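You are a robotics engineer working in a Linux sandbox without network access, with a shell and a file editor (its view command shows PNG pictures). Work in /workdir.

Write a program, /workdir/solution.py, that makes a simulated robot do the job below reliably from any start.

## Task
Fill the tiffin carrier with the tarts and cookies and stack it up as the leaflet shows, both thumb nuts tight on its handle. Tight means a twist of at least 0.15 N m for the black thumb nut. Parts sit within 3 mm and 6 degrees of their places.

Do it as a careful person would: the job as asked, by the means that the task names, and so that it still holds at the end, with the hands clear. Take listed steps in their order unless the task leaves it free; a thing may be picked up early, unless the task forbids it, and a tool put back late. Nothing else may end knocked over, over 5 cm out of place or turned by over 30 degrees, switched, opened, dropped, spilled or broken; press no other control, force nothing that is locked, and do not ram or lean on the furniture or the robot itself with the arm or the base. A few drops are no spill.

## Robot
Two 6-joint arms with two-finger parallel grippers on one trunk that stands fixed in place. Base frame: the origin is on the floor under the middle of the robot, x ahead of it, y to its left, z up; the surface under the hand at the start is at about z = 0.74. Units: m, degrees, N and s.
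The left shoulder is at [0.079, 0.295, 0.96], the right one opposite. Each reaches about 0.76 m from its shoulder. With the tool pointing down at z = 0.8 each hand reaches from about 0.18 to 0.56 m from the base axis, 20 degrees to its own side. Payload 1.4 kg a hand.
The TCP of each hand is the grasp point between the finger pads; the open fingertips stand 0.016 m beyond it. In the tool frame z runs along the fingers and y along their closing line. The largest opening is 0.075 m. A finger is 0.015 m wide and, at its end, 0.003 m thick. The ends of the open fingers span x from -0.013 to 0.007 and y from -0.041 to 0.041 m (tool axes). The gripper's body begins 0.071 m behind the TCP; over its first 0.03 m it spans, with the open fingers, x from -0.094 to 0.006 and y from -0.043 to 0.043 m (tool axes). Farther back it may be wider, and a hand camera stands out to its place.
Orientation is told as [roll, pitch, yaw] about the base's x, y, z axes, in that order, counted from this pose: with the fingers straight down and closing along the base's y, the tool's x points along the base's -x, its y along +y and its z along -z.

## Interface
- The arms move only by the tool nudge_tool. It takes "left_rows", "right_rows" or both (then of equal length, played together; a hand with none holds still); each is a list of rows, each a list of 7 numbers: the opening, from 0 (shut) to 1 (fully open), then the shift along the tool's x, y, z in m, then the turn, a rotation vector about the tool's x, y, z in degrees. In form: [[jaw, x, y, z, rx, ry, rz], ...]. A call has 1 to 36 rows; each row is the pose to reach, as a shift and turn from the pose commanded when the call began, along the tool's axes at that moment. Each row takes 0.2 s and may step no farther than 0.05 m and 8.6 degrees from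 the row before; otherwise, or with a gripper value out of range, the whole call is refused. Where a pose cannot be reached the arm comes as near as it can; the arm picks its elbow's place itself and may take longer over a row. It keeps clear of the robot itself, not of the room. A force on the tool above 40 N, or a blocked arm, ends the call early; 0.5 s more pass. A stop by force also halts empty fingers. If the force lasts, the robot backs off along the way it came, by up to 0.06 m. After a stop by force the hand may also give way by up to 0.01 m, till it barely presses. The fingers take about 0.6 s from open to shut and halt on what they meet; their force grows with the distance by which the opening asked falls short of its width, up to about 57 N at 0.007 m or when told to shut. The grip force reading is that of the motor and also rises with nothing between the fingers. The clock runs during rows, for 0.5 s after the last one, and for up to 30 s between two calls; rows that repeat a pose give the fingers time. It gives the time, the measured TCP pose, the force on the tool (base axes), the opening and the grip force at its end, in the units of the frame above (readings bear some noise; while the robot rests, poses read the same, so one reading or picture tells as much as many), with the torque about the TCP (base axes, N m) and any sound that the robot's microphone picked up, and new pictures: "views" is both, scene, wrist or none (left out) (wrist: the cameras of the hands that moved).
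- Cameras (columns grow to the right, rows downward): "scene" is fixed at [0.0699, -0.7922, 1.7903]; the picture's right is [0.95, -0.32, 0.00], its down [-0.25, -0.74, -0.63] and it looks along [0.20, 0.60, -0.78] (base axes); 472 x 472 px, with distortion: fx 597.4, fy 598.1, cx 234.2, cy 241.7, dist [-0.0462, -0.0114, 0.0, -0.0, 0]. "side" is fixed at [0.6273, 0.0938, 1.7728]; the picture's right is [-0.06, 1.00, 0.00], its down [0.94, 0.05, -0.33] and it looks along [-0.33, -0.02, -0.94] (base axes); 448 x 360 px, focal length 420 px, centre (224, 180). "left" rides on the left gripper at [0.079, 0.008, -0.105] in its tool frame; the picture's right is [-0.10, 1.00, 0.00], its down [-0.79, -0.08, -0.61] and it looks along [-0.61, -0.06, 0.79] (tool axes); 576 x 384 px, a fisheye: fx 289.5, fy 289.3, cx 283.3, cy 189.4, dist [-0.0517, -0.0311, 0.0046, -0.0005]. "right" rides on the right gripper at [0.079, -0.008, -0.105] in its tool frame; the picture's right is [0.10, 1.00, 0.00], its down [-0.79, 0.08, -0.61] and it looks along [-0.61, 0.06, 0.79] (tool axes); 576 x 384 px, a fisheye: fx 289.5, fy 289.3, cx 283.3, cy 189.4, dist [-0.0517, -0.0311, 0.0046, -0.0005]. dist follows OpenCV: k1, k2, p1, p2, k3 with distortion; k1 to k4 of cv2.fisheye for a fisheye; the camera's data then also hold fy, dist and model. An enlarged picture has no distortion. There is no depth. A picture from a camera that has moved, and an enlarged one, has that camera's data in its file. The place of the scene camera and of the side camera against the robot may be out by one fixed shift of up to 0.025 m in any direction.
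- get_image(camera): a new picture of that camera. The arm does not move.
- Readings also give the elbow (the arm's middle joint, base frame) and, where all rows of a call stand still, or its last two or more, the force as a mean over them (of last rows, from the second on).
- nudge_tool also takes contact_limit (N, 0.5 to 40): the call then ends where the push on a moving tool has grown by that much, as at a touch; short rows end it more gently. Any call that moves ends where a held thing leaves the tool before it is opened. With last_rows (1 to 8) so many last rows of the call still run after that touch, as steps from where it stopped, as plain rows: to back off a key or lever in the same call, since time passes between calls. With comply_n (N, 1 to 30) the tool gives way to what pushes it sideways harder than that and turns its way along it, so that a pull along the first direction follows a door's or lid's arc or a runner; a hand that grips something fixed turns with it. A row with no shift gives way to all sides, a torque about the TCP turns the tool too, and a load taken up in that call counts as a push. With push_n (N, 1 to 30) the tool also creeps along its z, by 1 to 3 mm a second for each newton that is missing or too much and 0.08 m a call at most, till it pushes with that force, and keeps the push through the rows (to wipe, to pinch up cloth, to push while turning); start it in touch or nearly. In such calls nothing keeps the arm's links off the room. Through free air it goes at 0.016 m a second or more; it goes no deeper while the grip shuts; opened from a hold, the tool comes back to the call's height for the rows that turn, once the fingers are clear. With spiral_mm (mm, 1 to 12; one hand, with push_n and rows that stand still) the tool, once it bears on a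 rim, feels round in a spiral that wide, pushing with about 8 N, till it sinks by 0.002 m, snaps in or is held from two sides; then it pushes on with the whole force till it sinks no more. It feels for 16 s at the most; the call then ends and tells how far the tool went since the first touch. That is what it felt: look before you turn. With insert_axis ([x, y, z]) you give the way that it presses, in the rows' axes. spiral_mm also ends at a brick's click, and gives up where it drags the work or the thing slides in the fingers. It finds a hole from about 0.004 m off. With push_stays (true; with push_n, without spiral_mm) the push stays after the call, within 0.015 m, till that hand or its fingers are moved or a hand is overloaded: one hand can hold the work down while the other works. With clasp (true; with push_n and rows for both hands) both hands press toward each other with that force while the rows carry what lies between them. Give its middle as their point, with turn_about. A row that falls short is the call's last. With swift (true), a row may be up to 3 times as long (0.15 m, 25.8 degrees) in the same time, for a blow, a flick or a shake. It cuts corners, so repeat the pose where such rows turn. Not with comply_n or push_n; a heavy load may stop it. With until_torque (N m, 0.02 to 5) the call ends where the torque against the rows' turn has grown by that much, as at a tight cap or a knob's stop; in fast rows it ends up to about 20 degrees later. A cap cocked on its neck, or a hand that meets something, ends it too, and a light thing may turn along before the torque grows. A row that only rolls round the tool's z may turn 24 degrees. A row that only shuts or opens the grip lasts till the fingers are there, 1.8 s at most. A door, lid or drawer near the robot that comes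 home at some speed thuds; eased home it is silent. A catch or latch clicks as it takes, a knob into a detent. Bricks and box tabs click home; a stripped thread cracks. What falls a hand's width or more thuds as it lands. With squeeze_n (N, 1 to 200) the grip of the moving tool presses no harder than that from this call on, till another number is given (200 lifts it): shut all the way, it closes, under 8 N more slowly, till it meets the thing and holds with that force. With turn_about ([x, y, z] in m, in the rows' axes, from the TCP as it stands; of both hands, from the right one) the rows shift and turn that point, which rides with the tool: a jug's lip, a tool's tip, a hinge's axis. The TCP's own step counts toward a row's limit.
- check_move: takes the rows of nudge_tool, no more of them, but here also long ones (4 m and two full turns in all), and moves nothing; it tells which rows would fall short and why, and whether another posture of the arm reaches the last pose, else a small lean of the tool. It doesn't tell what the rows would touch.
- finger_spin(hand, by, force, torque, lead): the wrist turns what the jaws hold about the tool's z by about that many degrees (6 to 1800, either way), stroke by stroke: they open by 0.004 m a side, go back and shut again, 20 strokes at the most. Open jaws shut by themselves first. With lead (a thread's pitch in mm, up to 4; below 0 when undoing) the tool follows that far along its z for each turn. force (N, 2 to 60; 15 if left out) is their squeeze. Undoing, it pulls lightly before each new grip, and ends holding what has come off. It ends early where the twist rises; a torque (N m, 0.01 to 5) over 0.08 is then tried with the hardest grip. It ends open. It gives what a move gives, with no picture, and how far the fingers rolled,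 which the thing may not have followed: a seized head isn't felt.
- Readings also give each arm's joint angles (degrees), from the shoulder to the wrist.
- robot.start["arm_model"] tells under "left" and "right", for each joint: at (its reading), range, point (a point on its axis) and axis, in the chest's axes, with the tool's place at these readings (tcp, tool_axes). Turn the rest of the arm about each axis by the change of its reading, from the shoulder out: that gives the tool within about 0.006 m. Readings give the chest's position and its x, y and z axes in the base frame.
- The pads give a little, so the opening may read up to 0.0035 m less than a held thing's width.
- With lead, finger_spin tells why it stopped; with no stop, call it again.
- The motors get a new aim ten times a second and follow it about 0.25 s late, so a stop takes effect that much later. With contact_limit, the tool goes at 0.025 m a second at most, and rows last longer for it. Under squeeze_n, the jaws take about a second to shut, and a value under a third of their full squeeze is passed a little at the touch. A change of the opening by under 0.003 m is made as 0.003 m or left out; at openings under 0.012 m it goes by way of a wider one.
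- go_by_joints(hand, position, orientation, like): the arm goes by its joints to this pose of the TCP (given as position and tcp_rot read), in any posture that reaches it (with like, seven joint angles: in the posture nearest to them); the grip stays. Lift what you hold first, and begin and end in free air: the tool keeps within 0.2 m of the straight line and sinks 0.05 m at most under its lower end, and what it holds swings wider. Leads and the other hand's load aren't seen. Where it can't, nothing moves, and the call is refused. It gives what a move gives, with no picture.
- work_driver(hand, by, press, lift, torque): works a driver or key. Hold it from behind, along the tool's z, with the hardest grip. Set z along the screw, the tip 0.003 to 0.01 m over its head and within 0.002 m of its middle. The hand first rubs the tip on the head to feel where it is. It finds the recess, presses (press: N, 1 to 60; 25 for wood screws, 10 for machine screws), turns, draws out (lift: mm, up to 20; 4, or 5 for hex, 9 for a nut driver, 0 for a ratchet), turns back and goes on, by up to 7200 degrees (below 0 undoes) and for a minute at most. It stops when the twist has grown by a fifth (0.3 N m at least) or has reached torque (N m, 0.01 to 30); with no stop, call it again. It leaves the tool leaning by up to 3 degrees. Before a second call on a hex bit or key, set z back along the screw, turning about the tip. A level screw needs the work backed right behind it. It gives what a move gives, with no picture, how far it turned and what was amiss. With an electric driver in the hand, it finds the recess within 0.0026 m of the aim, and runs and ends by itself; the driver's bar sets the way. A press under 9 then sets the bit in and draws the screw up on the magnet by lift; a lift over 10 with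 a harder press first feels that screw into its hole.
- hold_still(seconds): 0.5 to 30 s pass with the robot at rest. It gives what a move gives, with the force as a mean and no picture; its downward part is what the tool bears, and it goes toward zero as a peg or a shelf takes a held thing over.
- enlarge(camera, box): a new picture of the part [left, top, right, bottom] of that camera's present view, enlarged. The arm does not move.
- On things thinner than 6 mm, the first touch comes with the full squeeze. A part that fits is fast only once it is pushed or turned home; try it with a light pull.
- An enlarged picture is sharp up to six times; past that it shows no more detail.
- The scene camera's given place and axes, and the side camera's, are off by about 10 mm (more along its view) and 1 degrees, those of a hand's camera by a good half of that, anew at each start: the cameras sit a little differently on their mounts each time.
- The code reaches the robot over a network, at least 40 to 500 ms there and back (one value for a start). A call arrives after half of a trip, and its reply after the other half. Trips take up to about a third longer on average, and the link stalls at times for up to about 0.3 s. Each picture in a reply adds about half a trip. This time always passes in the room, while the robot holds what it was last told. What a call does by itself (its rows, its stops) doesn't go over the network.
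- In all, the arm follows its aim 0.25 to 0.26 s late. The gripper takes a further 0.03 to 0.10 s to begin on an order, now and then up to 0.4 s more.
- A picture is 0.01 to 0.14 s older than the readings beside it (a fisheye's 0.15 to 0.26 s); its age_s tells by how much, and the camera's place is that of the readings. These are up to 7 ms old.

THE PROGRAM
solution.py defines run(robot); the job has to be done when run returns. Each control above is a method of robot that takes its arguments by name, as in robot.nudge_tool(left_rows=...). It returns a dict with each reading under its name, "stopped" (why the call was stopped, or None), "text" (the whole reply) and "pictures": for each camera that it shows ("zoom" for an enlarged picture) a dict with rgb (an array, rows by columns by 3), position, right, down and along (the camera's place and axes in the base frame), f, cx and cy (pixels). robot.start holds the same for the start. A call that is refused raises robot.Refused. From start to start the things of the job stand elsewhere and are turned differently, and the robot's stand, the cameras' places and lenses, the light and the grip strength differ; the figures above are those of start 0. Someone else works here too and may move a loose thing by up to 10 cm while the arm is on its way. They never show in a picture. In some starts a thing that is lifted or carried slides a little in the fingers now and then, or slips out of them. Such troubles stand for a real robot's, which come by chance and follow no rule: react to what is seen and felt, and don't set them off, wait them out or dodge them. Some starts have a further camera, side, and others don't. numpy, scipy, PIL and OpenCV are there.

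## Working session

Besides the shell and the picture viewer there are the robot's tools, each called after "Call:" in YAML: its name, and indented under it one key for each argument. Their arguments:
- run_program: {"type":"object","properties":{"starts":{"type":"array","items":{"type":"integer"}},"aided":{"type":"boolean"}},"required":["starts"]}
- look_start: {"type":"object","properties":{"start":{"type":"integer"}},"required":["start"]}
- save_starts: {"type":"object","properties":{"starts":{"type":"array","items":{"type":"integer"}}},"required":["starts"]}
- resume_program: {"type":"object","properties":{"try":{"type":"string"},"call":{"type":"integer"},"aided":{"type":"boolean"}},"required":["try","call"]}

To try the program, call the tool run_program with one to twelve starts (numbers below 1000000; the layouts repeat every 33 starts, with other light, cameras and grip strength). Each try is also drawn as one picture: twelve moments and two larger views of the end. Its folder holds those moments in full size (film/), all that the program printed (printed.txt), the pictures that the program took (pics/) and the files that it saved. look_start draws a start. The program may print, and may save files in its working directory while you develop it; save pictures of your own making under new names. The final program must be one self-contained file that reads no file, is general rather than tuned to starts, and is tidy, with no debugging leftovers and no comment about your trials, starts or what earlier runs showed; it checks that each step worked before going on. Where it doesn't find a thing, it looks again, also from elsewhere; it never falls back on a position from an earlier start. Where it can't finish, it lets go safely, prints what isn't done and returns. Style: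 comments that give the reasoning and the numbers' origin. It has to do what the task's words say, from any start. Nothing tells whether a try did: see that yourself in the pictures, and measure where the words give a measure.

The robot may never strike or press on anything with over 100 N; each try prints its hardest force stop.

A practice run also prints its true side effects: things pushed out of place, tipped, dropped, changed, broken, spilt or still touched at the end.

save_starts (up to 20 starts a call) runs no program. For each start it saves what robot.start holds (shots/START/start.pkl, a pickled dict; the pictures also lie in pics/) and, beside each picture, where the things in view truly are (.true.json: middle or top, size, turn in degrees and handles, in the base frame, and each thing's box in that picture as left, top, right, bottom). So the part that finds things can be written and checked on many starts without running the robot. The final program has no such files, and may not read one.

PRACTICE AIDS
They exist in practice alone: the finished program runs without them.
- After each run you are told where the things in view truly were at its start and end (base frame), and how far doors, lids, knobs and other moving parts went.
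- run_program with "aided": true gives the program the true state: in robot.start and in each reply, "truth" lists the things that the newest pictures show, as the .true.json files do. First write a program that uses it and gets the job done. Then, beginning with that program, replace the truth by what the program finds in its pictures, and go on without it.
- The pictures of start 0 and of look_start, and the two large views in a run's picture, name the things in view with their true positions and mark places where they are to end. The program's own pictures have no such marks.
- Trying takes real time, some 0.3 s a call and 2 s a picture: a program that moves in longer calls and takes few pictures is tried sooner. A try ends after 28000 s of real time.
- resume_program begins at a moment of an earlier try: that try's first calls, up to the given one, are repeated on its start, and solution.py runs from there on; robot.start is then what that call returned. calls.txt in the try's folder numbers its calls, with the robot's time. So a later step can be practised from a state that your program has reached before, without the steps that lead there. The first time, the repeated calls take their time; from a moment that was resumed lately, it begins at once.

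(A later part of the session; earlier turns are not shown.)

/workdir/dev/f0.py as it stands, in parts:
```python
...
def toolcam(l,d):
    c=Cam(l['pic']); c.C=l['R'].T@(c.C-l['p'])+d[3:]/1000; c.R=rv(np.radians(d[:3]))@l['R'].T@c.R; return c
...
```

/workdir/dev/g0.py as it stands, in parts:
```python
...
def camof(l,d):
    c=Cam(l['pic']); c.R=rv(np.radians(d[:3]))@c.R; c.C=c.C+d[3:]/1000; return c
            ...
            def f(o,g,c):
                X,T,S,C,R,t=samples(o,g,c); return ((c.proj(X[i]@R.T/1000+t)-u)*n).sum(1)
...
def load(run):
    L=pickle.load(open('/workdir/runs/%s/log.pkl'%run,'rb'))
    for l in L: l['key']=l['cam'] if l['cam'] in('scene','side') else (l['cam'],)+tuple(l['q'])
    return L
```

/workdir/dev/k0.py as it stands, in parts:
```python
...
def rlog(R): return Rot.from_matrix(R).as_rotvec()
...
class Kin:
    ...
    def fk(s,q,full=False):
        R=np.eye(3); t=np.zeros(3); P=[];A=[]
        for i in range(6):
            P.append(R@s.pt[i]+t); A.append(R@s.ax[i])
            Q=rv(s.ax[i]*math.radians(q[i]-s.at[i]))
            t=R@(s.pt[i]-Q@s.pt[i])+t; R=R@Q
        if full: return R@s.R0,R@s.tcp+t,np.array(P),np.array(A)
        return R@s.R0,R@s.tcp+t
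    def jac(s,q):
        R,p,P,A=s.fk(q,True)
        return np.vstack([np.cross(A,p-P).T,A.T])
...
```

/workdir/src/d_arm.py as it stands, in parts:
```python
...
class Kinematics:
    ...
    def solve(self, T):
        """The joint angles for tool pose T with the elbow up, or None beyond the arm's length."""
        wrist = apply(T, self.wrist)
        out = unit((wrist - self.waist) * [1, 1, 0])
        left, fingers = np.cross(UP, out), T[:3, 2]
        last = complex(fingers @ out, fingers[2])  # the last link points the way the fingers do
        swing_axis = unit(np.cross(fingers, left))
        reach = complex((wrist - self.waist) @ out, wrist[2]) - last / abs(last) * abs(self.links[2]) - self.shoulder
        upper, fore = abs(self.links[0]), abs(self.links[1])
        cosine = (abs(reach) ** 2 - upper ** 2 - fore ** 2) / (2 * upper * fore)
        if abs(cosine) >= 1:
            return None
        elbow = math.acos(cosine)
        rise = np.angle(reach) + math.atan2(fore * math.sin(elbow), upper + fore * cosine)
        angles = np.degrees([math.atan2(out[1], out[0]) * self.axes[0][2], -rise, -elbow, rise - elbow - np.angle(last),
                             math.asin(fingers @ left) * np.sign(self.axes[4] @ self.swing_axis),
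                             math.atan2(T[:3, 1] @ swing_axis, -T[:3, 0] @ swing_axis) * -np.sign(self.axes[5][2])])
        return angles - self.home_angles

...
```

```bash
cd /workdir && cat dev/k0.py dev/c0.py dev/f0.py dev/v0.py dev/e2.py; cat runs/006_start0/calls.txt | head -30; ls runs/006_start0 runs/005_start0
```

```text
import numpy as np, cv2, math
from scipy.spatial.transform import Rotation as Rot
DOWN=np.diag([-1.,1.,-1.])
def rv(v): return Rot.from_rotvec(v).as_matrix()
def rlog(R): return Rot.from_matrix(R).as_rotvec()
def rpy2R(r): return Rot.from_euler('xyz',r,degrees=True).as_matrix()@DOWN
def R2rpy(R): return Rot.from_matrix(R@DOWN).as_euler('xyz',degrees=True)
def Rz(a): return rv([0,0,math.radians(a)])
def Ry(a): return rv([0,math.radians(a),0])
def Rx(a): return rv([math.radians(a),0,0])
def toolR(yaw,tilt,roll=0): return Rz(yaw)@Ry(-tilt)@Rx(roll)@DOWN
class Kin:
    def __init__(s,m,chest):
        idx=[0,1,3,4,5,6]
        s.at=np.array(m['at'])[idx]; s.rng=np.array(m['range'])[idx]
        s.pt=np.array(m['point'])[idx]+chest; s.ax=np.array(m['axis'])[idx]; s.ax/=np.linalg.norm(s.ax,axis=1)[:,None]
        s.tcp=np.array(m['tcp'])+chest; s.R0=np.array(m['tool_axes']).T
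        u,_,vt=np.linalg.svd(s.R0); s.R0=u@vt
    def fk(s,q,full=False):
        R=np.eye(3); t=np.zeros(3); P=[];A=[]
        for i in range(6):
            P.append(R@s.pt[i]+t); A.append(R@s.ax[i])
            Q=rv(s.ax[i]*math.radians(q[i]-s.at[i]))
            t=R@(s.pt[i]-Q@s.pt[i])+t; R=R@Q
        if full: return R@s.R0,R@s.tcp+t,np.array(P),np.array(A)
        return R@s.R0,R@s.tcp+t
    def jac(s,q):
        R,p,P,A=s.fk(q,True)
        return np.vstack([np.cross(A,p-P).T,A.T])
    def ik(s,R,p,q0=None):
        q=np.array(s.at if q0 is None else q0,float)
        for it in range(60):
            Rc,pc=s.fk(q)
            e=np.r_[p-pc,0.2*rlog(R@Rc.T)]
            if np.linalg.norm(e)<1e-5: return q
            J=s.jac(q); J[3:]*=0.2
            d=np.degrees(np.linalg.solve(J.T@J+1e-5*np.eye(6),J.T@e)); d*=min(1,15/np.abs(d).max())
            q=np.clip(q+d,s.rng[:,0],s.rng[:,1])
        return None
class Hand:
    def __init__(s,robot,side):
        s.robot=robot; s.side=side; s.jaw=1.0
        s.kin=Kin(robot.start['arm_model'][side],np.array(robot.start['chest position'])) if 'arm_model' in robot.start else None
        s.read(robot.start); s.cR=s.R.copy(); s.cp=s.p.copy()
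    def read(s,r):
        k=s.side; s.r=r
        s.p=np.array(r[k+'_position']); s.R=rpy2R(r[k+'_tcp_rot']); s.q=np.array(r[k+'_joint angles'])[[0,1,3,4,5,6]]
        s.F=np.array(r[k+'_ft_force']); s.T=np.array(r[k+'_ft_torque']); s.w=r[k+'_grip_width']; s.gf=r[k+'_grip_force']
    def go(s,R,p,jaw=None,step=0.04,rstep=7,hold=0,**kw):
        if jaw is not None: s.jaw=jaw
        p=np.array(p,float)
        while True:
            d=s.cR.T@(p-s.cp); w=np.degrees(rlog(s.cR.T@R))
            n=max(1,math.ceil(np.linalg.norm(d)/step),math.ceil(np.linalg.norm(w)/rstep)); m=min(n,36-hold)
            rows=[[s.jaw,*(d*i/n),*(w*i/n)] for i in range(1,m+1)]
            rows+=[rows[-1]]*hold
            r=s.robot.nudge_tool(**{s.side+'_rows':[[float(x) for x in a] for a in rows]},**kw)
            s.cp=s.cp+s.cR@d*m/n; s.cR=s.cR@rv(np.radians(w*m/n)); s.read(r)
            if m==n or r['stopped']: return r
    def err(s): return 'dp %s dr %s F %s T %s w %.4f gf %.1f'%(np.round((s.p-s.cp)*1000,1),np.round(np.degrees(rlog(s.R@s.cR.T)),2),s.F,s.T,s.w,s.gf)
class Cam:
    def __init__(s,p):
        s.rgb=p['rgb']; s.C=np.array(p['position'],float); A=np.array([p['right'],p['down'],p['along']],float).T
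        u,_,vt=np.linalg.svd(A); s.R=u@vt
        s.f=np.array([p['f'],p.get('fy',p['f'])]); s.c=np.array([p['cx'],p['cy']])-.5; s.model=p.get('model'); s.k=p.get('dist')
    def pix(s,v):
        v=np.asarray(v,float)
        if s.model=='fisheye':
            n=np.hypot(v[...,0],v[...,1])+1e-12; th=np.arctan2(n,v[...,2]); k=s.k; t2=np.minimum(th,1.35)**2
            g=th*(1+t2*(k[0]+t2*(k[1]+t2*(k[2]+t2*k[3]))))/n
            return v[...,:2]*g[...,None]*s.f+s.c
        x=v[...,:2]/np.maximum(v[...,2:],1e-6)
        if s.model=='radial':
            r2=np.minimum((x**2).sum(-1,keepdims=True),1); x=x*(1+r2*(s.k[0]+r2*(s.k[1]+r2*s.k[4])))
        return x*s.f+s.c
    def proj(s,X): return s.pix((np.asarray(X)-s.C)@s.R)
    def rayc(s,u):
        x=(np.asarray(u,float)-s.c)/s.f
        if s.model=='fisheye':
            r=np.linalg.norm(x,axis=-1)+1e-12; th=r.copy(); k=s.k
            for _ in range(25): t2=np.minimum(th,1.35)**2; th=r/(1+t2*(k[0]+t2*(k[1]+t2*(k[2]+t2*k[3]))))
            return np.concatenate([x*(np.sin(th)/r)[...,None],np.cos(th)[...,None]],-1)
        if s.model=='radial':
            y=x.copy()
            for _ in range(10): r2=(y**2).sum(-1,keepdims=True); y=x/(1+r2*(s.k[0]+r2*(s.k[1]+r2*s.k[4])))
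            x=y
        v=np.concatenate([x,np.ones(x.shape[:-1]+(1,))],-1); return v/np.linalg.norm(v,axis=-1,keepdims=True)
    def ray(s,u): return s.rayc(u)@s.R.T
    def hit(s,u,z):
        d=s.ray(u); return s.C+d*((z-s.C[2])/d[...,2:])
    def ortho(s,z,x0,x1,y0,y1,res):
        X,Y=np.meshgrid(np.arange(x1,x0,-res),np.arange(y1,y0,-res),indexing='ij')
        u=s.proj(np.stack([X,Y,np.full_like(X,z)],-1)).astype(np.float32)
        return cv2.remap(s.rgb,u[...,0],u[...,1],cv2.INTER_LINEAR)

import pickle
LOG=[]
LAST={}
def snap(robot,h,tag,box=None,cam=None):
    cam=cam or h.side
    r=robot.get_image(camera=cam) if box is None else robot.enlarge(camera=cam,box=[int(b) for b in box])
    p=r['pictures'][cam if box is None else 'zoom']
    if box is None: LAST[cam]=Cam(p)
    LOG.append(dict(tag=tag,cam=cam,pic=p,p=h.p,R=h.R,q=h.q,cp=h.cp,cR=h.cR,w=h.w,F=h.F,T=h.T))
    return Cam(p)
def zoom(robot,h,tag,X,rad,cam=None):
    cam=cam or h.side; c=LAST[cam]; u=c.proj(X); hw=max(12,rad*c.f[0]/np.linalg.norm(np.array(X)-c.C)); H,W=c.rgb.shape[:2]
    b=[max(0,u[0]-hw),max(0,u[1]-hw),min(W,u[0]+hw),min(H,u[1]+hw)]
    try: return snap(robot,h,tag,b,cam)
    except robot.Refused as e: print('refused',tag,b,e)
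def save(): pickle.dump(LOG,open('log.pkl','wb'))
from g0 import *
np.set_printoptions(suppress=True,linewidth=200,precision=2)
FV=np.array([[6,0,16],[-6,0,16],[-30,.3,-10],[-50,1,-31],[6,2,16],[6,4.7,-2],[6,17,-38]],float)
FE=[(0,1,6),(1,2,12),(2,3,8),(4,5,12),(5,6,16),(0,4,3)]
def fpts(V,w):
    X=[];T=[]
    for s in(-1,1):
        for a,b,n in FE:
            x,t=seg(V[a],V[b],n); x=x.copy(); x[:,1]=s*(x[:,1]+w*500); t=t*[1,s,1]; X.append(x); T.append(t)
    return np.concatenate(X)/1000,np.concatenate(T)
def toolcam(l,d):
    c=Cam(l['pic']); c.C=l['R'].T@(c.C-l['p'])+d[3:]/1000; c.R=rv(np.radians(d[:3]))@l['R'].T@c.R; return c
def fuv(l,V,d):
    c=toolcam(l,d); X,T=fpts(V,l['w']); u=c.proj(X); t=c.proj(X+T*1e-4)-u; t/=np.linalg.norm(t,axis=1)[:,None]; return u,np.stack([-t[:,1],t[:,0]],1)
def fcoarse(l,V):
    im=cv2.GaussianBlur(l['pic']['rgb'].astype(np.float32).mean(2),(0,0),1.5); im=np.log(im+10); gx=cv2.Sobel(im,-1,1,0)/8; gy=cv2.Sobel(im,-1,0,1)/8
    c=toolcam(l,np.zeros(6)); X,T=fpts(V,l['w']); u,n=fuv(l,V,np.zeros(6))
    g=np.arange(-12,12.1,1); S=np.stack(np.meshgrid(g,g,np.arange(-12,12.1,2)),-1).reshape(-1,3)/1000@c.R.T
    v=np.clip(np.round(c.proj(X[None]-S[:,None])).astype(int),0,[im.shape[1]-1,im.shape[0]-1])
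    sc=np.minimum(np.abs(gx[v[...,1],v[...,0]]*n[:,0]+gy[v[...,1],v[...,0]]*n[:,1]),.2).mean(1)
    return np.r_[0,0,0,S[sc.argmax()]*1000]
def fbundle(Ls,V,D,Lp,free=True):
    keys=list(D); nv=V.size; N=nv+6*len(keys); H=np.zeros((N,N)); b=np.zeros(N); rs=[]
    for l in Ls:
        d=D[l['fk']]; u,n=fuv(l,V,d); im=np.log(l['pic']['rgb'].astype(np.float32)+10)*60
        off,ok=edges(im,u,n,round(Lp*max(1,l['pic']['f']/400))); ok&=(u>3).all(1)&(u[:,0]<572)&(u[:,1]<im.shape[0]-4)
        J=np.zeros((len(u),N)); h=1e-3; ci=nv+6*keys.index(l['fk'])
        if free:
            for j in range(nv): J[:,j]=((fuv(l,V+h*np.eye(nv)[j].reshape(V.shape),d)[0]-u)*n).sum(1)/h
        for j in range(6): J[:,ci+j]=((fuv(l,V,d+h*np.eye(6)[j])[0]-u)*n).sum(1)/h
        w=ok/(1+(off/(.3*Lp))**2)*4; H+=J.T@(J*w[:,None]); b+=J.T@(w*np.where(ok,off,0)); rs.append(np.median(np.abs(off[ok])))
    s=np.full(V.shape,2.); s[0,1]=.01; s[0,2]=.05; j=np.arange(nv); H[j,j]+=1/s.ravel()**2; b[j]+=(FV-V).ravel()/s.ravel()**2
    for k,key in enumerate(keys):
        s=np.repeat([.4,4],3); j=nv+6*k+np.arange(6); H[j,j]+=1/s**2; b[j]-=D[key]/s**2
    x=np.linalg.solve(H,b)
    if free: V+=x[:nv].reshape(V.shape)
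    for k,key in enumerate(keys): D[key]=D[key]+x[nv+6*k:][:6]
    return np.array(rs)
if __name__=='__main__':
    Ls=[]
    for i in range(33):
        s=pickle.load(open('/workdir/shots/%d/start.pkl'%i,'rb'))
        for h in('left','right'): Ls.append(dict(pic=s['pictures'][h],p=np.array(s[h+'_position']),R=rpy2R(s[h+'_tcp_rot']),w=s[h+'_grip_width'],fk=(i,h)))
    V=FV.copy(); D={l['fk']:fcoarse(l,V) for l in Ls}
    for l in load('006_start0'):
        if l['tag'] in('zjaw1','zjaw0.4','zjaw0.7','L4rod1','L0pink','L1lid','L2lid','jaw0.4'): l['fk']=(0,l['cam']); Ls.append(l)
    for Lp in[5,5,4,4,3,3,2,2,2]: rs=fbundle(Ls,V,D,Lp)
    print(V); print(rs); A=np.array(list(D.values())); print(A.mean(0),A.std(0),np.abs(A).max(0)); print(D[0,'left'],D[0,'right'])
    for h in('left','right'):
        l=[l for l in Ls if l['fk']==(0,h)][0]; c=toolcam(l,np.zeros(6)); print(c.C*1000,c.R.round(4).tolist())
    pickle.dump((V,D),open('/tmp/f.pkl','wb'))
    ims=[]
    for l in[Ls[-8],Ls[-1],Ls[7]]:
        im=l['pic']['rgb'].copy()
        for a in fuv(l,V,D[l['fk']])[0]: cv2.circle(im,tuple(np.round(a*16).astype(int)),14,(0,255,0),-1,cv2.LINE_AA,4)
        ims.append(im)
    sheet(ims,3)
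from k0 import *
from PIL import Image
from scipy.optimize import least_squares
import pickle, json
class Cam:
    def __init__(s,p):
        s.rgb=p['rgb']; s.C=np.array(p['position'],float); A=np.array([p['right'],p['down'],p['along']],float).T
        u,_,vt=np.linalg.svd(A); s.R=u@vt
        s.f=np.array([p['f'],p.get('fy',p['f'])]); s.c=np.array([p['cx'],p['cy']])-.5; s.model=p.get('model'); s.k=p.get('dist')
    def pix(s,v):
        v=np.asarray(v,float)
        if s.model=='fisheye':
            n=np.hypot(v[...,0],v[...,1])+1e-12; th=np.arctan2(n,v[...,2]); k=s.k; t2=np.minimum(th,1.35)**2
            g=th*(1+t2*(k[0]+t2*(k[1]+t2*(k[2]+t2*k[3]))))/n
            return v[...,:2]*g[...,None]*s.f+s.c
        x=v[...,:2]/np.maximum(v[...,2:],1e-6)
        if s.model=='radial':
            r2=np.minimum((x**2).sum(-1,keepdims=True),1); x=x*(1+r2*(s.k[0]+r2*(s.k[1]+r2*s.k[4])))
        return x*s.f+s.c
    def proj(s,X): return s.pix((np.asarray(X)-s.C)@s.R)
    def rayc(s,u):
        x=(np.asarray(u,float)-s.c)/s.f
        if s.model=='fisheye':
            r=np.linalg.norm(x,axis=-1)+1e-12; th=r.copy(); k=s.k
            for _ in range(25): t2=np.minimum(th,1.35)**2; th=r/(1+t2*(k[0]+t2*(k[1]+t2*(k[2]+t2*k[3]))))
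            return np.concatenate([x*(np.sin(th)/r)[...,None],np.cos(th)[...,None]],-1)
        if s.model=='radial':
            y=x.copy()
            for _ in range(10): r2=(y**2).sum(-1,keepdims=True); y=x/(1+r2*(s.k[0]+r2*(s.k[1]+r2*s.k[4])))
            x=y
        v=np.concatenate([x,np.ones(x.shape[:-1]+(1,))],-1); return v/np.linalg.norm(v,axis=-1,keepdims=True)
    def ray(s,u): return s.rayc(u)@s.R.T
    def hit(s,u,z):
        d=s.ray(u); return s.C+d*((z-s.C[2])/d[...,2:])
    def ortho(s,z,x0,x1,y0,y1,res):
        X,Y=np.meshgrid(np.arange(x1,x0,-res),np.arange(y1,y0,-res),indexing='ij')
        u=s.proj(np.stack([X,Y,np.full_like(X,z)],-1)).astype(np.float32)
        return cv2.remap(s.rgb,u[...,0],u[...,1],cv2.INTER_LINEAR)
def truth(i):
    T={}
    for c in ['scene','side','left','right']:
        for t in json.load(open('/workdir/shots/%d/pics/000_%s.true.json'%(i%33,c)))['things']: T[(t['name'],tuple(t['centre']))]=t
    return list(T.values())
def circ(c,r,n=64,a0=0,a1=360):
    a=np.radians(np.linspace(a0,a1,n)); return np.array(c)+r*np.stack([np.cos(a),np.sin(a),0*a],1)
def draw(im,u,col=(255,0,255),sc=1):
    cv2.polylines(im,[np.round(((u+.5)*sc-.5)*16).astype(np.int32)],False,col,1,cv2.LINE_AA,4)
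def sheet(ims,nc,fn='/tmp/a.png'):
    h=max(i.shape[0] for i in ims); w=max(i.shape[1] for i in ims); nr=-(-len(ims)//nc)
    W=np.zeros((nr*h,nc*w,3),np.uint8)
    for k,i in enumerate(ims): W[k//nc*h:k//nc*h+i.shape[0],k%nc*w:k%nc*w+i.shape[1]]=i if i.ndim==3 else i[...,None]
    Image.fromarray(W).save(fn)
def run(robot):
    L=Hand(robot,'left'); Rr=Hand(robot,'right')
    for c in ['scene','side']: LAST[c]=Cam(robot.start['pictures'][c])
    L.go(toolR(0,0),[0.25,0.45,1.02])
    Rr.go(toolR(0,0),[0.3,-0.3,1.05])
    for c in ['scene','side']:
        snap(robot,L,c,cam=c)
        for nm,X,rad in [('base',[0.44,0.05,0.8],0.09),('lid',[0.5,0.21,0.75],0.08),('pink',[0.497,0.372,0.755],0.08),('yellow',[0.262,0.234,0.755],0.08),('handle',[0.335,0.03,0.76],0.08),('past',[0.53,-0.08,0.75],0.06)]:
            zoom(robot,L,c+'_'+nm,X,rad,c)
    Rr.go(toolR(20,45),[0.45,-0.15,1.08])
    Rr.go(toolR(30,90),[0.52,-0.02,1.1])
    for roll,jaw in [(0,1),(0,0.4),(0,0),(90,0),(90,1),(-90,1)]:
        Rr.go(toolR(30,90)@Rz(roll),[0.52,-0.02,1.1],jaw=jaw,hold=4); print(Rr.err())
        zoom(robot,Rr,'g%d_%g'%(roll,jaw),Rr.p-Rr.R[:,2]*0.09,0.15,'side')
        zoom(robot,Rr,'gz%d_%g'%(roll,jaw),Rr.p-Rr.R[:,2]*0.02,0.055,'side')
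    Rr.go(toolR(30,90),[0.52,-0.02,1.1])
    Rr.go(toolR(20,45),[0.45,-0.15,1.08])
    Rr.go(toolR(0,0),[0.4,-0.2,0.95])
    for jaw in [1,0.7,0.4,0]:
        Rr.go(toolR(0,0),[0.4,-0.2,0.95],jaw=jaw,hold=4); print(Rr.err())
        snap(robot,Rr,'jaw%g'%jaw); zoom(robot,Rr,'zjaw%g'%jaw,Rr.p,0.045)
    for i,(p,yaw,tilt) in enumerate([([0.48,-0.12,0.83],0,0),([0.52,-0.12,0.80],0,25),([0.3,-0.3,0.82],0,0),([0.27,-0.02,0.84],20,0)]):
        Rr.go(Rr.cR,Rr.cp+[0,0,0.1],jaw=1)
        Rr.go(toolR(yaw,tilt),np.array(p)+[0,0,0.1]); Rr.go(toolR(yaw,tilt),p,hold=2); print(Rr.err())
        snap(robot,Rr,'R%d'%i)
        for nm,X in [[('side',[0.506,-0.097,0.754]),('cash',[0.51,-0.17,0.751]),('pine',[0.553,-0.034,0.751])],[('side',[0.506,-0.097,0.754]),('cash',[0.51,-0.17,0.751]),('pine',[0.553,-0.034,0.751]),('nut',[0.57,-0.08,0.75])],[('choc',[0.33,-0.331,0.751]),('cash',[0.276,-0.278,0.751])],[('nut',[0.247,0.055,0.75]),('pine',[0.243,0.108,0.751]),('handle',[0.335,0.03,0.76])]][i]:
            zoom(robot,Rr,'R%d'%i+nm,X,0.08 if nm=='handle' else 0.028)
    Rr.go(Rr.cR,Rr.cp+[0,0,0.15]); Rr.go(toolR(0,0),[0.3,-0.3,1.0])
    for i,(p,yaw,tilt,nm,X) in enumerate([([0.4,0.37,0.82],0,25,'pink',[0.497,0.372,0.76]),([0.4,0.22,0.82],0,25,'lid',[0.5,0.21,0.75]),([0.48,0.22,0.85],0,0,'lid',[0.5,0.21,0.75]),([0.29,0.234,0.86],0,0,'yellow',[0.262,0.234,0.755]),([0.38,0.05,0.9],-10,15,'base',[0.44,0.05,0.8]),([0.44,0.05,0.92],0,15,'base',[0.44,0.05,0.8])]):
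        L.go(L.cR,[*L.cp[:2],0.96],jaw=1)
        L.go(toolR(yaw,tilt),[*p[:2],0.96]); L.go(toolR(yaw,tilt),p,hold=2); print(L.err())
        snap(robot,L,'L%d'%i); zoom(robot,L,'L%d'%i+nm,X,0.08)
        if nm=='base':
            zoom(robot,L,'L%drod0'%i,[0.44,0.115,0.855],0.025); zoom(robot,L,'L%drod1'%i,[0.44,-0.015,0.855],0.025)
        if nm=='pink': zoom(robot,L,'L%deye'%i,[0.432,0.372,0.765],0.022)
        if nm=='lid': zoom(robot,L,'L%deye'%i,[0.437,0.21,0.745],0.022)
    save()
1 1.9 s nudge_tool
2 3.9 s nudge_tool
3 4.1 s get_image
4 4.5 s enlarge
5 5.0 s enlarge
6 5.4 s enlarge
7 5.8 s enlarge
8 6.2 s enlarge
9 6.6 s enlarge
10 7.0 s get_image
11 7.4 s enlarge
12 7.8 s enlarge
13 8.2 s enlarge
14 8.7 s enlarge
15 9.1 s enlarge
16 9.5 s enlarge
17 12.1 s nudge_tool
18 14.3 s nudge_tool
19 16.1 s nudge_tool
20 16.3 s enlarge
21 16.8 s enlarge
22 19.1 s nudge_tool
23 19.3 s enlarge
24 19.8 s enlarge
25 21.9 s nudge_tool
26 22.1 s enlarge
27 22.6 s enlarge
28 26.9 s nudge_tool
29 27.1 s enlarge
30 27.6 s enlarge
runs/005_start0:
calls.txt
film
film.png
log.pkl
pics
printed.txt
solution.py

runs/006_start0:
calls.txt
film
film.png
log.pkl
pics
printed.txt
solution.py
```

View /workdir/start0/pics/000_side.png

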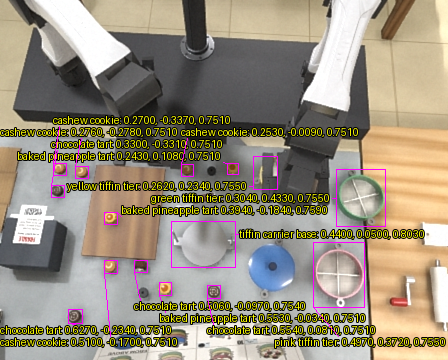

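View /workdir/start0/pics/000_scene.png

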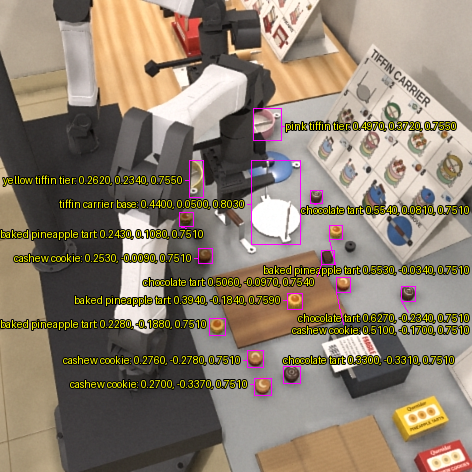

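```bash
cd /workdir && cat dev/g0.py; ls -la /tmp/*.pkl /tmp/*.py
```

```text
# offline geometry + pose bundle
from v0 import *
import scipy.sparse as sp
G=dict(R=55,H=30,Ri=52,zf=2.5,band=3,td=2,zd=16,e=65,re=9.5,ze0=18,ze1=28,rh=4.2,
 lR=55,lH=4,lze1=8,kr=9,kz0=12,kz1=22,kz2=24,kr2=7,ks=5,lre=9.5,lrh=4.2,
 bR=55,bH=6,bw=10,bl=75,blH=6,rr=3,rH=126,rt=112,
 p0=12,p1=14.3,pc=14,pr=13.5,pz=18,pr2=12.3,pz2=20,
 nr=11,nH=16,nz=6,nc=7.5,nh=3,
 hre=9,hez=5,hrh=4.2,hx=27,ht=2,hw=6,hH=50,hgz=44,hgr=8,hft=3)
def ring(x,z,r,n=48):
    a=np.arange(n)*2*np.pi/n+.01; c,s=np.cos(a),np.sin(a)
    return np.stack([x+r*c,r*s,z+0*a],1),np.stack([-s,c,0*a],1)
def seg(a,b,n=8):
    a,b=np.array(a,float),np.array(b,float); t=(np.arange(n)+.5)/n
    return a+t[:,None]*(b-a),np.tile((b-a)/np.linalg.norm(b-a),(n,1))
def sil(C,x,z0,r0,z1,r1,n=6):
    d=C[:2]-[x,0]; D=np.hypot(*d); k=(r1-r0)/(z1-z0)
    a=np.arccos(np.clip((r0+k*(C[2]-z0))/D,-1,1)); b=np.arctan2(d[1],d[0]); o=[]
    for t in(b+a,b-a):
        u=np.array([np.cos(t),np.sin(t)]); o.append(seg([x+r0*u[0],r0*u[1],z0],[x+r1*u[0],r1*u[1],z1],n))
    return o
def model(kind,g,C):
    E=[];S=[]
    def cyl(x,z0,z1,r0,r1=None,n=48,ns=6,bot=True,top=True,ri=0):
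        r1=r0 if r1 is None else r1
        if bot:E.append(ring(x,z0,r0,n))
        if top:E.append(ring(x,z1,r1,n))
        E.extend(sil(C,x,z0,r0,z1,r1,ns)); S.append(('c',x,z0,z1,r0,r1,ri))
    if kind=='tier':
        cyl(0,0,g['H'],g['R'],n=90,ri=g['Ri']); E.append(ring(0,g['H'],g['Ri'],90)); E.append(ring(0,g['zf'],g['Ri'],60)); E.append(ring(0,g['H']-g['band'],g['R'],60)); S.append(('c',0,0,g['zf'],g['R'],g['R'],0))
        t=g['td']/2
        for s in(-1,1):
            cyl(s*g['e'],g['ze0'],g['ze1'],g['re'],n=24,ns=3); E.append(ring(s*g['e'],g['ze1'],g['rh'],16))
            for k in(-1,1):
                E.append(seg([s*3,k*t,g['zd']],[s*50,k*t,g['zd']])); E.append(seg([k*t,s*3,g['zd']],[k*t,s*50,g['zd']]))
        S.append(('b',[-52,-t,0],[52,t,g['zd']])); S.append(('b',[-t,-52,0],[t,52,g['zd']]))
    if kind=='lid':
        cyl(0,0,g['lH'],g['lR'],n=90); cyl(0,g['kz0'],g['kz1'],g['kr'],n=24,ns=3); cyl(0,g['lH'],g['kz0'],g['ks'],n=16,ns=3,top=False);  E.append(ring(0,g['kz2'],g['kr2'],24)); S.append(('c',0,g['kz1'],g['kz2'],g['kr'],g['kr2'],0))
        for s in(-1,1):
            cyl(s*g['e'],0,g['lze1'],g['lre'],n=24,ns=3); E.append(ring(s*g['e'],g['lze1'],g['lrh'],16))
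    if kind=='base':
        cyl(0,0,g['bH'],g['bR'],n=90); S.append(('b',[-g['bl'],-g['bw'],0],[g['bl'],g['bw'],g['blH']]))
        for s in(-1,1):
            cyl(s*g['e'],g['blH'],g['rH']-1.5,g['rr'],n=8,ns=24,top=False); E.append(ring(s*g['e'],g['rH'],g['rr']-1.2,12)); E.append(ring(s*g['e'],g['rt'],g['rr'],12))
            for z in(0,g['blH']):
                E.append(seg([s*g['bl'],-g['bw'],z],[s*g['bl'],g['bw'],z],5))
                for k in(-1,1): E.append(seg([s*56,k*g['bw'],z],[s*g['bl'],k*g['bw'],z],5))
    if kind=='pastry':
        cyl(0,0,g['pc'],g['p0'],g['p1'],n=24,ns=4); cyl(0,g['pc'],g['pz'],g['pr'],n=24,ns=1,bot=False); E.append(ring(0,g['pz2'],g['pr2'],24)); S.append(('c',0,g['pz'],g['pz2'],g['pr'],g['pr2'],0))
    if kind=='nut':
        cyl(0,0,g['nz'],g['nc'],n=20,ns=3,top=False); cyl(0,g['nz'],g['nH'],g['nr'],n=24,ns=4); E.append(ring(0,g['nH'],g['nh'],12))
    if kind=='handle':
        hx,ht,hw=g['hx'],g['ht'],g['hw']
        for s in(-1,1):
            cyl(s*g['e'],0,g['hez'],g['hre'],n=24,ns=2); E.append(ring(s*g['e'],g['hez'],g['hrh'],16))
            S.append(('b',[min(s*hx,s*(hx+ht)),-hw,0],[max(s*hx,s*(hx+ht)),hw,g['hH']])); S.append(('b',[min(s*hx,s*60),-hw,0],[max(s*hx,s*60),hw,g['hft']]))
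            for k in(-1,1):
                for z in(0,g['hft']): E.append(seg([s*(hx+ht),k*hw,z],[s*57,k*hw,z],6))
                for x in(hx,hx+ht): E.append(seg([s*x,k*hw,4],[s*x,k*hw,g['hH']],6))
            for x in(hx,hx+ht): E.append(seg([s*x,-hw,g['hH']],[s*x,hw,g['hH']],3))
        P=np.array([[0,1,0],[0,0,1],[1,0,0.]]); o=np.array([0,0,g['hgz']])
        for X,T in sil(P@(C-o),0,-hx,g['hgr'],hx,g['hgr'],12): E.append((X@P+o,T@P))
        S.append(('b',[-hx,-g['hgr']*.7,g['hgz']-g['hgr']*.7],[hx,g['hgr']*.7,g['hgz']+g['hgr']*.7]))
    return np.concatenate([e[0] for e in E]),np.concatenate([e[1] for e in E]),S
def hidden(S,X,C):
    d=C-X; d/=np.linalg.norm(d,axis=1)[:,None]
    t=np.r_[np.arange(.6,8,.4),np.arange(8,130,1.)]
    P=X[:,None]+t[None,:,None]*d[:,None]; h=np.zeros(len(X),bool); m=.12
    for s in S:
        if s[0]=='c':
            _,x,z0,z1,r0,r1,ri=s; r=np.hypot(P[...,0]-x,P[...,1]); z=P[...,2]
            h|=((z>z0+m)&(z<z1-m)&(r<r0+(r1-r0)*(z-z0)/(z1-z0)-m)&((r>ri+m)|(ri==0))).any(1)
        else: h|=((P>np.array(s[1])+m)&(P<np.array(s[2])-m)).all(-1).any(1)
    return h
def gripmask(l):
    c=Cam(l['pic']); m=np.zeros(c.rgb.shape[:2],np.uint8)
    if l['cam'] not in('left','right'): return m
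    def hull(P):
        P=np.array(P)/1000; Q=(P[:,None,None]*np.linspace(0,1,5)[:,None]+P[None,:,None]*np.linspace(1,0,5)[:,None]).reshape(-1,3)
        u=np.clip(c.proj(Q@l['R'].T+l['p']),-3000,3000); cv2.fillConvexPoly(m,cv2.convexHull(u.astype(np.int32)),255)
    w=l['w']*500
    for s in(-1,1):
        hull([[x,s*(w+y),z] for x,z,t in[(8,18,5),(-8,18,5),(9,-10,10),(-33,-10,10),(9,-40,22),(-62,-40,22)] for y in(-3,t)])
        hull([[x,s*(w+y),z] for x,z,t in[(9,-40,22),(-62,-40,22),(9,-80,30),(-95,-50,30),(-95,-80,30)] for y in(-3,t)])
    hull([[x,y,z] for x in(8,-95) for y in(-50,50) for z in(-65,-110)])
    return m
def edges(img,u,n,L):
    k=np.arange(-L-1,L+1.01,.5); tg=np.stack([-n[:,1],n[:,0]],1); pr=0
    for o in(-1,0,1):
        P=(u[:,None]+k[None,:,None]*n[:,None]+o*tg[:,None]).astype(np.float32)
        pr=pr+cv2.remap(img,P[...,0],P[...,1],cv2.INTER_CUBIC,borderMode=cv2.BORDER_REPLICATE)/3
    g=np.linalg.norm(pr[:,2:]-pr[:,:-2],axis=-1); k=k[1:-1]
    pk=(g[:,1:-1]>g[:,:-2])&(g[:,1:-1]>=g[:,2:])&(g[:,1:-1]>5)
    sc=np.where(pk,np.minimum(g[:,1:-1],25)*np.exp(-.5*(k[1:-1]/(.5*L))**2),0); j=sc.argmax(1)+1; i=np.arange(len(u))
    a,b,c=g[i,j-1],g[i,j],g[i,j+1]
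    return k[j]+.25*(a-c)/np.minimum(a-2*b+c,-1e-6),sc.max(1)>0
def objR(o): return Rz(o['yaw'])
def samples(o,g,c,xy=None):
    R=Rz(o['v'][2]); t=np.array([o['v'][0]/1000,o['v'][1]/1000,o['z']]); C=(c.C-t)@R*1000
    X,T,S=model(o['kind'],g,C); return X,T,S,C,R,t
def camof(l,d):
    c=Cam(l['pic']); c.R=rv(np.radians(d[:3]))@c.R; c.C=c.C+d[3:]/1000; return c
def world(i):
    O=[]
    for t in truth(i):
        if t['tilt']>2: continue
        O.append(dict(kind='tier' if 'tier' in t['name'] else 'base' if 'base' in t['name'] else 'pastry',v=np.array([t['centre'][0]*1000,t['centre'][1]*1000,t['yaw']]),z=t['foot_top_z'][0],known=True))
    for o in O: o['v0']=o['v'].copy()
    return O
def visible(l,c,O,g):
    m=l.setdefault('mask',gripmask(l)); out=[]
    for k,o in enumerate(O):
        t=np.array([o['v'][0]/1000,o['v'][1]/1000,o['z']]); u=c.proj(t); rad=90*c.f[0]/1000/np.linalg.norm(t-c.C)*2
        if (t-c.C)@c.R[:,2]<0.02 or u.min()<-rad or u.max()>576+rad: continue
        X,T,S,C,R,t=samples(o,g,c); W=X@R.T/1000+t; u=c.proj(W); d=c.proj(W+T@R.T*1e-4)-u; nn=np.linalg.norm(d,axis=1); d/=nn[:,None]+1e-12
        H,Wd=m.shape; ok=(u[:,0]>3)&(u[:,0]<Wd-4)&(u[:,1]>3)&(u[:,1]<H-4)&((W-c.C)@c.R[:,2]>0.5*np.linalg.norm(W-c.C,axis=1))
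        i=np.flatnonzero(ok); i=i[m[u[i,1].astype(int),u[i,0].astype(int)]==0]
        if len(i)==0: continue
        i=i[~hidden(S,X[i],C)]
        if len(i): out.append((k,i,u[i],np.stack([-d[i,1],d[i,0]],1)))
    return out
def coarse(l,O,g,d,span=4,step=.25):
    c=camof(l,d); V=visible(l,c,O,g)
    if not V: return d,0
    u=np.concatenate([v[2] for v in V]); n=np.concatenate([v[3] for v in V]); r=c.rayc(u)
    im=cv2.GaussianBlur(c.rgb.astype(np.float32),(0,0),max(1,c.f[0]/350)); s=max(1,c.f[0]/350)
    gx=cv2.Sobel(im,-1,1,0)/8*s; gy=cv2.Sobel(im,-1,0,1)/8*s; best=(-1,None)
    for a in np.arange(-span,span+.01,step):
      for b in np.arange(-span,span+.01,step):
        Q=rv(np.radians([a,b,0])); v=np.clip(np.round(c.pix(r@Q)).astype(int),0,[im.shape[1]-1,im.shape[0]-1])
        e=np.linalg.norm(gx[v[:,1],v[:,0]]*n[:,:1]+gy[v[:,1],v[:,0]]*n[:,1:],axis=1); sc=np.minimum(e,12).mean()
        if sc>best[0]: best=(sc,Q)
    R=c.R@best[1]; return np.r_[np.degrees(rlog(R@Cam(l['pic']).R.T)),d[3:]],best[0]
def bundle(Ls,O,g,D,free,L,prior=(3,10)):
    names=list(free); keys=list(D); ng=len(names); no=len(O); N=ng+3*no+6*len(keys)
    A=[];B=[];stat={}
    for l in Ls:
        d=D[l['key']]; c=camof(l,d); im=c.rgb.astype(np.float32); ci=ng+3*no+6*keys.index(l['key'])
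        rs=[]
        for k,i,u,n in visible(l,c,O,g):
            Lp=L*max(1,(c.f[0]/400)**.7); off,ok=edges(im,u,n,round(Lp)); i,u,n,off=i[ok],u[ok],n[ok],off[ok]
            if len(i)==0: continue
            o=O[k]
            def f(o,g,c):
                X,T,S,C,R,t=samples(o,g,c); return ((c.proj(X[i]@R.T/1000+t)-u)*n).sum(1)
            J=np.zeros((len(i),N)); h=1e-3
            for j,nm in enumerate(names):
                if nm in USE[o['kind']]: J[:,j]=f(o,{**g,nm:g[nm]+h},c)/h
            for j in range(3): J[:,ng+3*k+j]=f({**o,'v':o['v']+h*np.eye(3)[j]},g,c)/h
            for j in range(6): J[:,ci+j]=f(o,g,camof(l,d+h*np.eye(6)[j]))/h
            w=1/np.sqrt(1+(off/(.3*Lp))**2)/max(1,(c.f[0]/400)**.5)
            A.append(sp.csr_matrix(J*w[:,None])); B.append(off*w); rs.append(off)
        stat[l['tag']]=(sum(map(len,rs)),np.median(np.abs(np.concatenate(rs))) if rs else 0)
    A=sp.vstack(A); B=np.concatenate(B); H=(A.T@A).toarray()*4; b=A.T@B*4
    H[range(ng),range(ng)]+=1/2**2
    for k,o in enumerate(O):
        s=np.array([.03,.03,.03]) if o.get('known') else np.array([50,50,50.]); j=ng+3*k+np.arange(3); H[j,j]+=1/s**2; b[j]+=(o['v0']-o['v'])/s**2
    for k,key in enumerate(keys):
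        s=np.repeat(prior,3); j=ng+3*no+6*k+np.arange(6); H[j,j]+=1/s**2; b[j]-=D[key]/s**2
    x=np.linalg.solve(H,b); sd=np.sqrt(np.diag(np.linalg.inv(H)))
    for j,nm in enumerate(names): g[nm]+=x[j]
    for k,o in enumerate(O): o['v']=o['v']+x[ng+3*k:ng+3*k+3]
    for k,key in enumerate(keys): D[key]=D[key]+x[ng+3*no+6*k:][:6]
    return stat,{key:sd[ng+3*no+6*k:][:6] for k,key in enumerate(keys)}
class Spy(dict):
    def __getitem__(s,k): s.used.add(k); return dict.__getitem__(s,k)
USE={}
for kind in['tier','lid','base','pastry','nut','handle']:
    s=Spy(G); s.used=set(); model(kind,s,np.array([100,50,200.])); USE[kind]=s.used
def overlay(l,O,g,d,sc=1):
    c=camof(l,d); im=cv2.resize(c.rgb,None,fx=sc,fy=sc,interpolation=cv2.INTER_CUBIC)
    for k,i,u,n in visible(l,c,O,g):
        for a in u: cv2.circle(im,tuple(np.round(((a+.5)*sc-.5)*16).astype(int)),14,(0,255,0),-1,cv2.LINE_AA,4)
    return im
def load(run):
    L=pickle.load(open('/workdir/runs/%s/log.pkl'%run,'rb'))
    for l in L: l['key']=l['cam'] if l['cam'] in('scene','side') else (l['cam'],)+tuple(l['q'])
    return L
-rw-r--r-- 1 agent agent  6753 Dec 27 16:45 /tmp/b5.pkl
-rw-r--r-- 1 agent agent 11352 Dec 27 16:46 /tmp/b6.pkl
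-rw-r--r-- 1 agent agent 12023 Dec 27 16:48 /tmp/b7.pkl
-rw-r--r-- 1 agent agent 12138 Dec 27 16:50 /tmp/b8.pkl
-rw-r--r-- 1 agent agent  5879 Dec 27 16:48 /tmp/f.pkl
-rw-r--r-- 1 agent agent   790 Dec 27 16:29 /tmp/stat.py
-rw-r--r-- 1 agent agent   756 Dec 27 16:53 /tmp/t.py
```

```bash
cd /workdir && cp /tmp/b8.pkl /tmp/f.pkl dev/ && sed -i 's/-rise, -elbow, rise/-rise, elbow, rise/' src/d_arm.py && cat /tmp/t.py && python /tmp/t.py; cd dev; python - <<'E'
import pickle,numpy as np
np.set_printoptions(suppress=True,linewidth=200,precision=2)
b=pickle.load(open('/tmp/b8.pkl','rb'))
print(type(b),[type(x) for x in b])
for x in b:
    if isinstance(x,dict) and any(isinstance(k,tuple) for k in x):
        for k,v in x.items(): print([k[0]]+list(map(float,k[1:])) if isinstance(k,tuple) else k,v)
s=pickle.load(open('/workdir/shots/0/start.pkl','rb'))
print(s['arm_model']['left']); print(s['text'])
E
```

```text
import pickle,sys
exec(open('/workdir/src/a_geom.py').read()+open('/workdir/src/b_shapes.py').read()+open('/workdir/src/c_view.py').read()+open('/workdir/src/d_arm.py').read())
sys.path.insert(0,'/workdir/dev'); import k0
np.set_printoptions(suppress=True,linewidth=200,precision=2)
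s=pickle.load(open('/workdir/shots/3/start.pkl','rb'))
rng=np.random.default_rng(0)
for side in('left','right'):
    K=Kinematics(s['arm_model'][side],np.array(s['chest position'])); K0=k0.Kin(s['arm_model'][side],np.array(s['chest position']))
    for i in range(5):
        q=np.array([0,30,80,50,90,0])+rng.uniform(-1,1,6)*[50,30,40,35,30,100]
        R,p=K0.fk(q); T=shift(*p); T[:3,:3]=R
        print(q,K.solve(T)-q)
print({k:len(v.balls) for k,v in SHAPES.items()})
[ 13.7   16.19  43.28  16.16 108.8   82.55] [-0.    0.01  0.   -0.01  0.   -0.  ]
[ 10.66  43.77  83.49  80.46 108.95 -99.45] [-0.    0.    0.01 -0.   -0.    0.  ]
[ 35.74   2.02  98.37  27.3  111.79   8.29] [-0.    0.01  0.   -0.01 -0.   -0.  ]
[-20.03  25.36  42.27  23.7  100.24  29.44] [-0.    0.    0.02 -0.02  0.   -0.  ]
[ 11.54  23.02 119.78  83.66 101.13  30.09] [ 0. -0. -0.  0. -0. -0.]
[ 18.84  23.34  50.81  65.5   91.52 -37.95] [-0.    0.   -0.    0.    0.01 -0.  ]
[ -1.42  53.37 114.72  40.05  94.29 -35.63] [ 0.    0.    0.    0.   -0.01  0.  ]
[ 9.43 20.27 71.33 77.32 73.63 24.64] [-0. -0. -0. -0.  0. -0.]
[-41.6   49.96 102.97  31.76 112.59 -88.29] [-0.  0. -0.  0. -0.  0.]
[-16.39   9.02  76.03  70.74  73.84 -89.6 ] [ 0. -0. -0.  0.  0. -0.]
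{'base': 637, 'tier': 1363, 'lid': 781, 'handle': 318, 'nut': 81, 'pastry': 112}
<class 'tuple'> [<class 'list'>, <class 'dict'>, <class 'dict'>]
['left', 0.1, 3.0, 106.1, 70.9, 90.1, 0.2] [  0.73  -3.9    0.39  -5.15  -1.46 -10.21]
['left', 0.1, 20.3, 91.9, 87.7, 90.0, 0.2] [  0.82  -4.28   0.09  -9.2   -0.8  -14.75]
['left', -0.2, 25.1, 87.3, 67.5, 90.0, -0.1] [ 0.71 -3.67  0.37 -4.82 -1.61 -9.98]
['left', 0.0, 27.9, 86.8, 55.5, 89.9, -0.1] [ 0.57 -3.53  0.6  -3.04 -0.75 -7.6 ]
['left', 0.0, 30.6, 88.2, 41.1, 90.0, 0.0] [ 0.44 -3.43  0.76 -1.42 -1.17 -5.26]
['left', 0.0, 33.2, 86.9, 30.4, 89.9, 0.0] [ 0.44 -3.64  0.86 -2.03 -1.59 -3.21]
['left', -4.6, 23.9, 89.6, 66.6, 90.2, 40.1] [ 0.65 -3.76  0.26 -5.19  1.08 -9.12]
['left', 4.6, 23.3, 90.3, 66.5, 90.0, -39.9] [ 0.69 -3.98  0.66 -6.65 -2.02 -6.74]
['left', 7.2, 17.1, 98.7, 64.3, 90.0, -82.6] [ 0.46 -4.35  0.7  -8.51 -1.32 -0.61]
['left', 29.0, 44.1, 50.2, 85.3, 89.8, -1.4] [ -0.68  -3.74   0.62  -6.69  -5.78 -11.1 ]
['left', 28.9, 27.7, 76.2, 61.2, 89.6, -1.0] [-0.81 -3.64  0.75 -4.73 -6.77 -7.25]
['left', 36.6, 32.9, 73.0, 73.8, 90.3, 36.5] [ -1.2   -3.6    0.62  -6.23  -6.28 -11.2 ]
['left', 0.2, 2.9, 106.5, 70.3, 90.7, 0.3] [  0.79  -3.91   0.41  -5.31  -1.38 -10.14]
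['right', 19.3, 5.8, 103.2, 71.2, 90.4, 19.2] [ 0.23 -0.74  0.09 -0.99  5.1  -3.28]
['right', 16.6, 22.7, 88.3, 87.4, 84.7, 15.7] [ 0.36 -1.04  0.22 -0.86  6.03 -3.9 ]
['right', 14.1, 33.0, 75.1, 71.8, 89.7, 14.1] [ 0.39 -0.34  0.38  0.02  6.35 -2.55]
['right', 13.4, 33.1, 84.1, 43.1, 94.3, 12.7] [ 0.34 -0.33  0.51 -0.09  5.63 -2.58]
['right', 18.6, 38.4, 77.3, 35.5, 98.7, 16.1] [ 0.15 -0.16  0.4   0.31  4.04 -2.73]
['right', 19.3, 27.8, 83.6, 68.5, 90.1, -25.3] [ 0.22 -0.12  0.14 -2.39  3.95 -2.89]
['right', 10.9, 24.6, 88.5, 67.2, 90.1, 55.2] [-0.04 -0.82  0.35  1.7   5.47 -2.95]
['right', 22.7, 23.0, 90.7, 66.7, 90.0, -66.9] [ 0.    0.09  0.08 -4.19  0.44 -2.42]
['right', 32.5, 40.3, 55.9, 68.5, 90.6, 2.6] [ 0.1  -0.25  0.25 -2.21  3.73 -3.8 ]
['right', 19.2, 6.4, 102.4, 70.8, 90.1, 18.7] [ 0.2  -0.74  0.41 -1.42  5.89 -3.21]
scene [  0.24  -0.18   0.52  -3.75   1.12 -18.07]
side [ 0.47  0.28  0.13  8.06  6.74 -8.44]
['right', 22.5, 30.1, 76.2, 73.1, 90.3, 22.1] [ 0.21 -0.52  0.41 -0.47  5.79 -3.22]
['right', 27.2, 66.4, 46.4, 65.8, 90.2, 27.4] [ 0.16 -0.43  0.16  1.14  3.94 -3.8 ]
['right', 55.3, 44.8, 88.4, 46.1, 90.2, 35.5] [-0.03 -0.54  0.2  -0.34  3.53 -5.51]
['left', -13.1, 15.0, 126.6, 13.7, 84.5, -12.0] [ 1.12 -3.34  0.91 -2.    0.71 -3.36]
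['left', 14.6, 15.3, 126.4, 13.8, 95.8, 13.2] [-0.48 -3.63  0.8  -1.06 -2.9  -4.13]
['left', 10.0, 46.1, 68.7, 62.6, 90.5, 10.1] [ 0.2  -3.64  0.38 -4.55 -3.4  -9.65]
['left', 14.2, 6.2, 127.0, 44.5, 90.4, 14.1] [ -0.12  -4.     0.67  -4.71  -3.05 -10.39]
['left', 38.7, 25.0, 91.4, 48.2, 98.2, 27.6] [-1.5  -3.17  0.69 -3.88 -8.05 -7.02]
['left', 34.3, 35.5, 70.5, 59.3, 99.4, 32.9] [-1.45 -3.37 -0.62 -6.9  -3.34 -7.97]
{'at': [13.2, 9.56, 0.0, 99.75, 71.77, 89.92, 13.1], 'range': [[-148.0, 173.0], [-88.0, 118.0], [0.0, 0.0], [2.0, 175.0], [-88.0, 88.0], [2.0, 178.0], [-118.0, 118.0]], 'point': [[0.06, 0.3, -0.0409], [0.0795, 0.2954, 0.0], [0.0795, 0.2954, 0.0], [0.1221, 0.2854, 0.2603], [0.3666, 0.2281, 0.236], [0.4037, 0.2194, 0.1612], [0.3646, 0.2285, 0.1267]], 'axis': [[0.0, 0.0, -1.0], [0.2283, 0.9736, 0.0], [0.0, 0.0, 0.0], [0.2283, 0.9736, 0.0], [0.2283, 0.9736, 0.0], [0.9734, -0.2283, -0.0188], [0.0186, -0.0029, 0.9998]], 'slides': [False, False, False, False, False, False, False], 'tcp': [0.3181, 0.229, -0.0035], 'tool_axes': [[-0.9998, 0.0017, 0.0186], [0.0017, 1.0, 0.0029], [-0.0186, 0.0029, -0.9998]]}
t: 0.0
left_position: [0.3181, 0.229, 0.9565]
left_tcp_rot: [0.2, 1.1, -0.1]
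left_ft_force: [0.3, -0.2, -0.5]
left_ft_torque: [-0.03, 0.02, 0.01]
left_grip_width: 0.075
left_grip_force: 0.0
left_joint angles: [13.2, 9.6, 0.0, 99.8, 71.8, 89.9, 13.1]
left_elbow: [0.1222, 0.285, 1.2202]
right_position: [0.2685, -0.0519, 0.9843]
right_tcp_rot: [-0.1, -0.1, 0.1]
right_ft_force: [0.0, -0.8, -0.2]
right_ft_torque: [-0.03, 0.02, 0.03]
right_grip_width: 0.075
right_grip_force: 0.0
right_joint angles: [44.6, 18.1, 0.0, 82.5, 79.4, 90.2, 44.5]
right_elbow: [0.1332, -0.2281, 1.2109]
chest position: [0.0001, -0.0001, 0.96]
chest axes: [[1.0, -0.0002, 0.0], [0.0002, 1.0, 0.0], [0.0, 0.0, 1.0]]
```

```bash
cd /workdir/dev; cat > /tmp/j.py <<'E'
import sys; sys.path.insert(0,'/workdir/dev')
from g0 import *
np.set_printoptions(suppress=True,linewidth=200,precision=2)
O,g,D=pickle.load(open('/tmp/b8.pkl','rb')); V,F=pickle.load(open('/tmp/f.pkl','rb'))
s=pickle.load(open('/workdir/shots/0/start.pkl','rb'))
L=load('005_start0')+load('006_start0')
for side in('left','right'):
    K=Kin(s['arm_model'][side],np.array(s['chest position']))
    seen={}
    for l in L:
        if l['key'] in D and l['cam']==side: seen[l['key']]=l
    A=[];B=[];Q=[]
    for k,l in seen.items():
        c=camof(l,D[k]); tc=toolcam(l,F[0,side])
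        R=c.R@tc.R.T; p=c.C-R@tc.C
        e=np.r_[(p-l['p'])*1000,np.degrees(rlog(R@l['R'].T))]
        J=K.jac(l['q']); J[:3]*=1000*np.pi/180
        Jm=np.zeros((6,3)); Jm[:3]=l['R']
        # gravity terms: lever of tcp from each pitch joint
        Rr,pp,P,Ax=K.fk(l['q'],True); lev=np.array([np.cross(pp-P[i],[0,0,-1])@Ax[i] for i in(1,2,3)])
        A.append(np.c_[J,Jm,J[:,1:4]*lev*3,np.r_[np.eye(3),np.zeros((3,3))]]); B.append(e); Q.append(l['q'])
    A=np.array(A);B=np.array(B); w=np.array([1,1,1,4,4,4])
    for cols in [range(6),range(9),list(range(12)),list(range(6))+[12,13,14],range(15)]:
        cols=list(cols); a=(A[:,:,cols]*w[:,None]).reshape(-1,len(cols)); b=(B*w).ravel()
        x=np.linalg.solve(a.T@a+np.eye(len(cols))*.05,a.T@b); r=B-A[:,:,cols]@x
        print(side,x,'rms',r.std(0),'max',np.abs(r).max(0))
    for q,b,r_ in zip(Q,B,r): print(q,b,r_)
E
python /tmp/j.py
```

```text
Traceback (most recent call last):
  File "/tmp/j.py", line 24, in <module>
    cols=list(cols); a=(A[:,:,cols]*w[:,None]).reshape(-1,len(cols)); b=(B*w).ravel()
                        ~^^^^^^^^^^
IndexError: too many indices for array: array is 1-dimensional, but 3 were indexed
```

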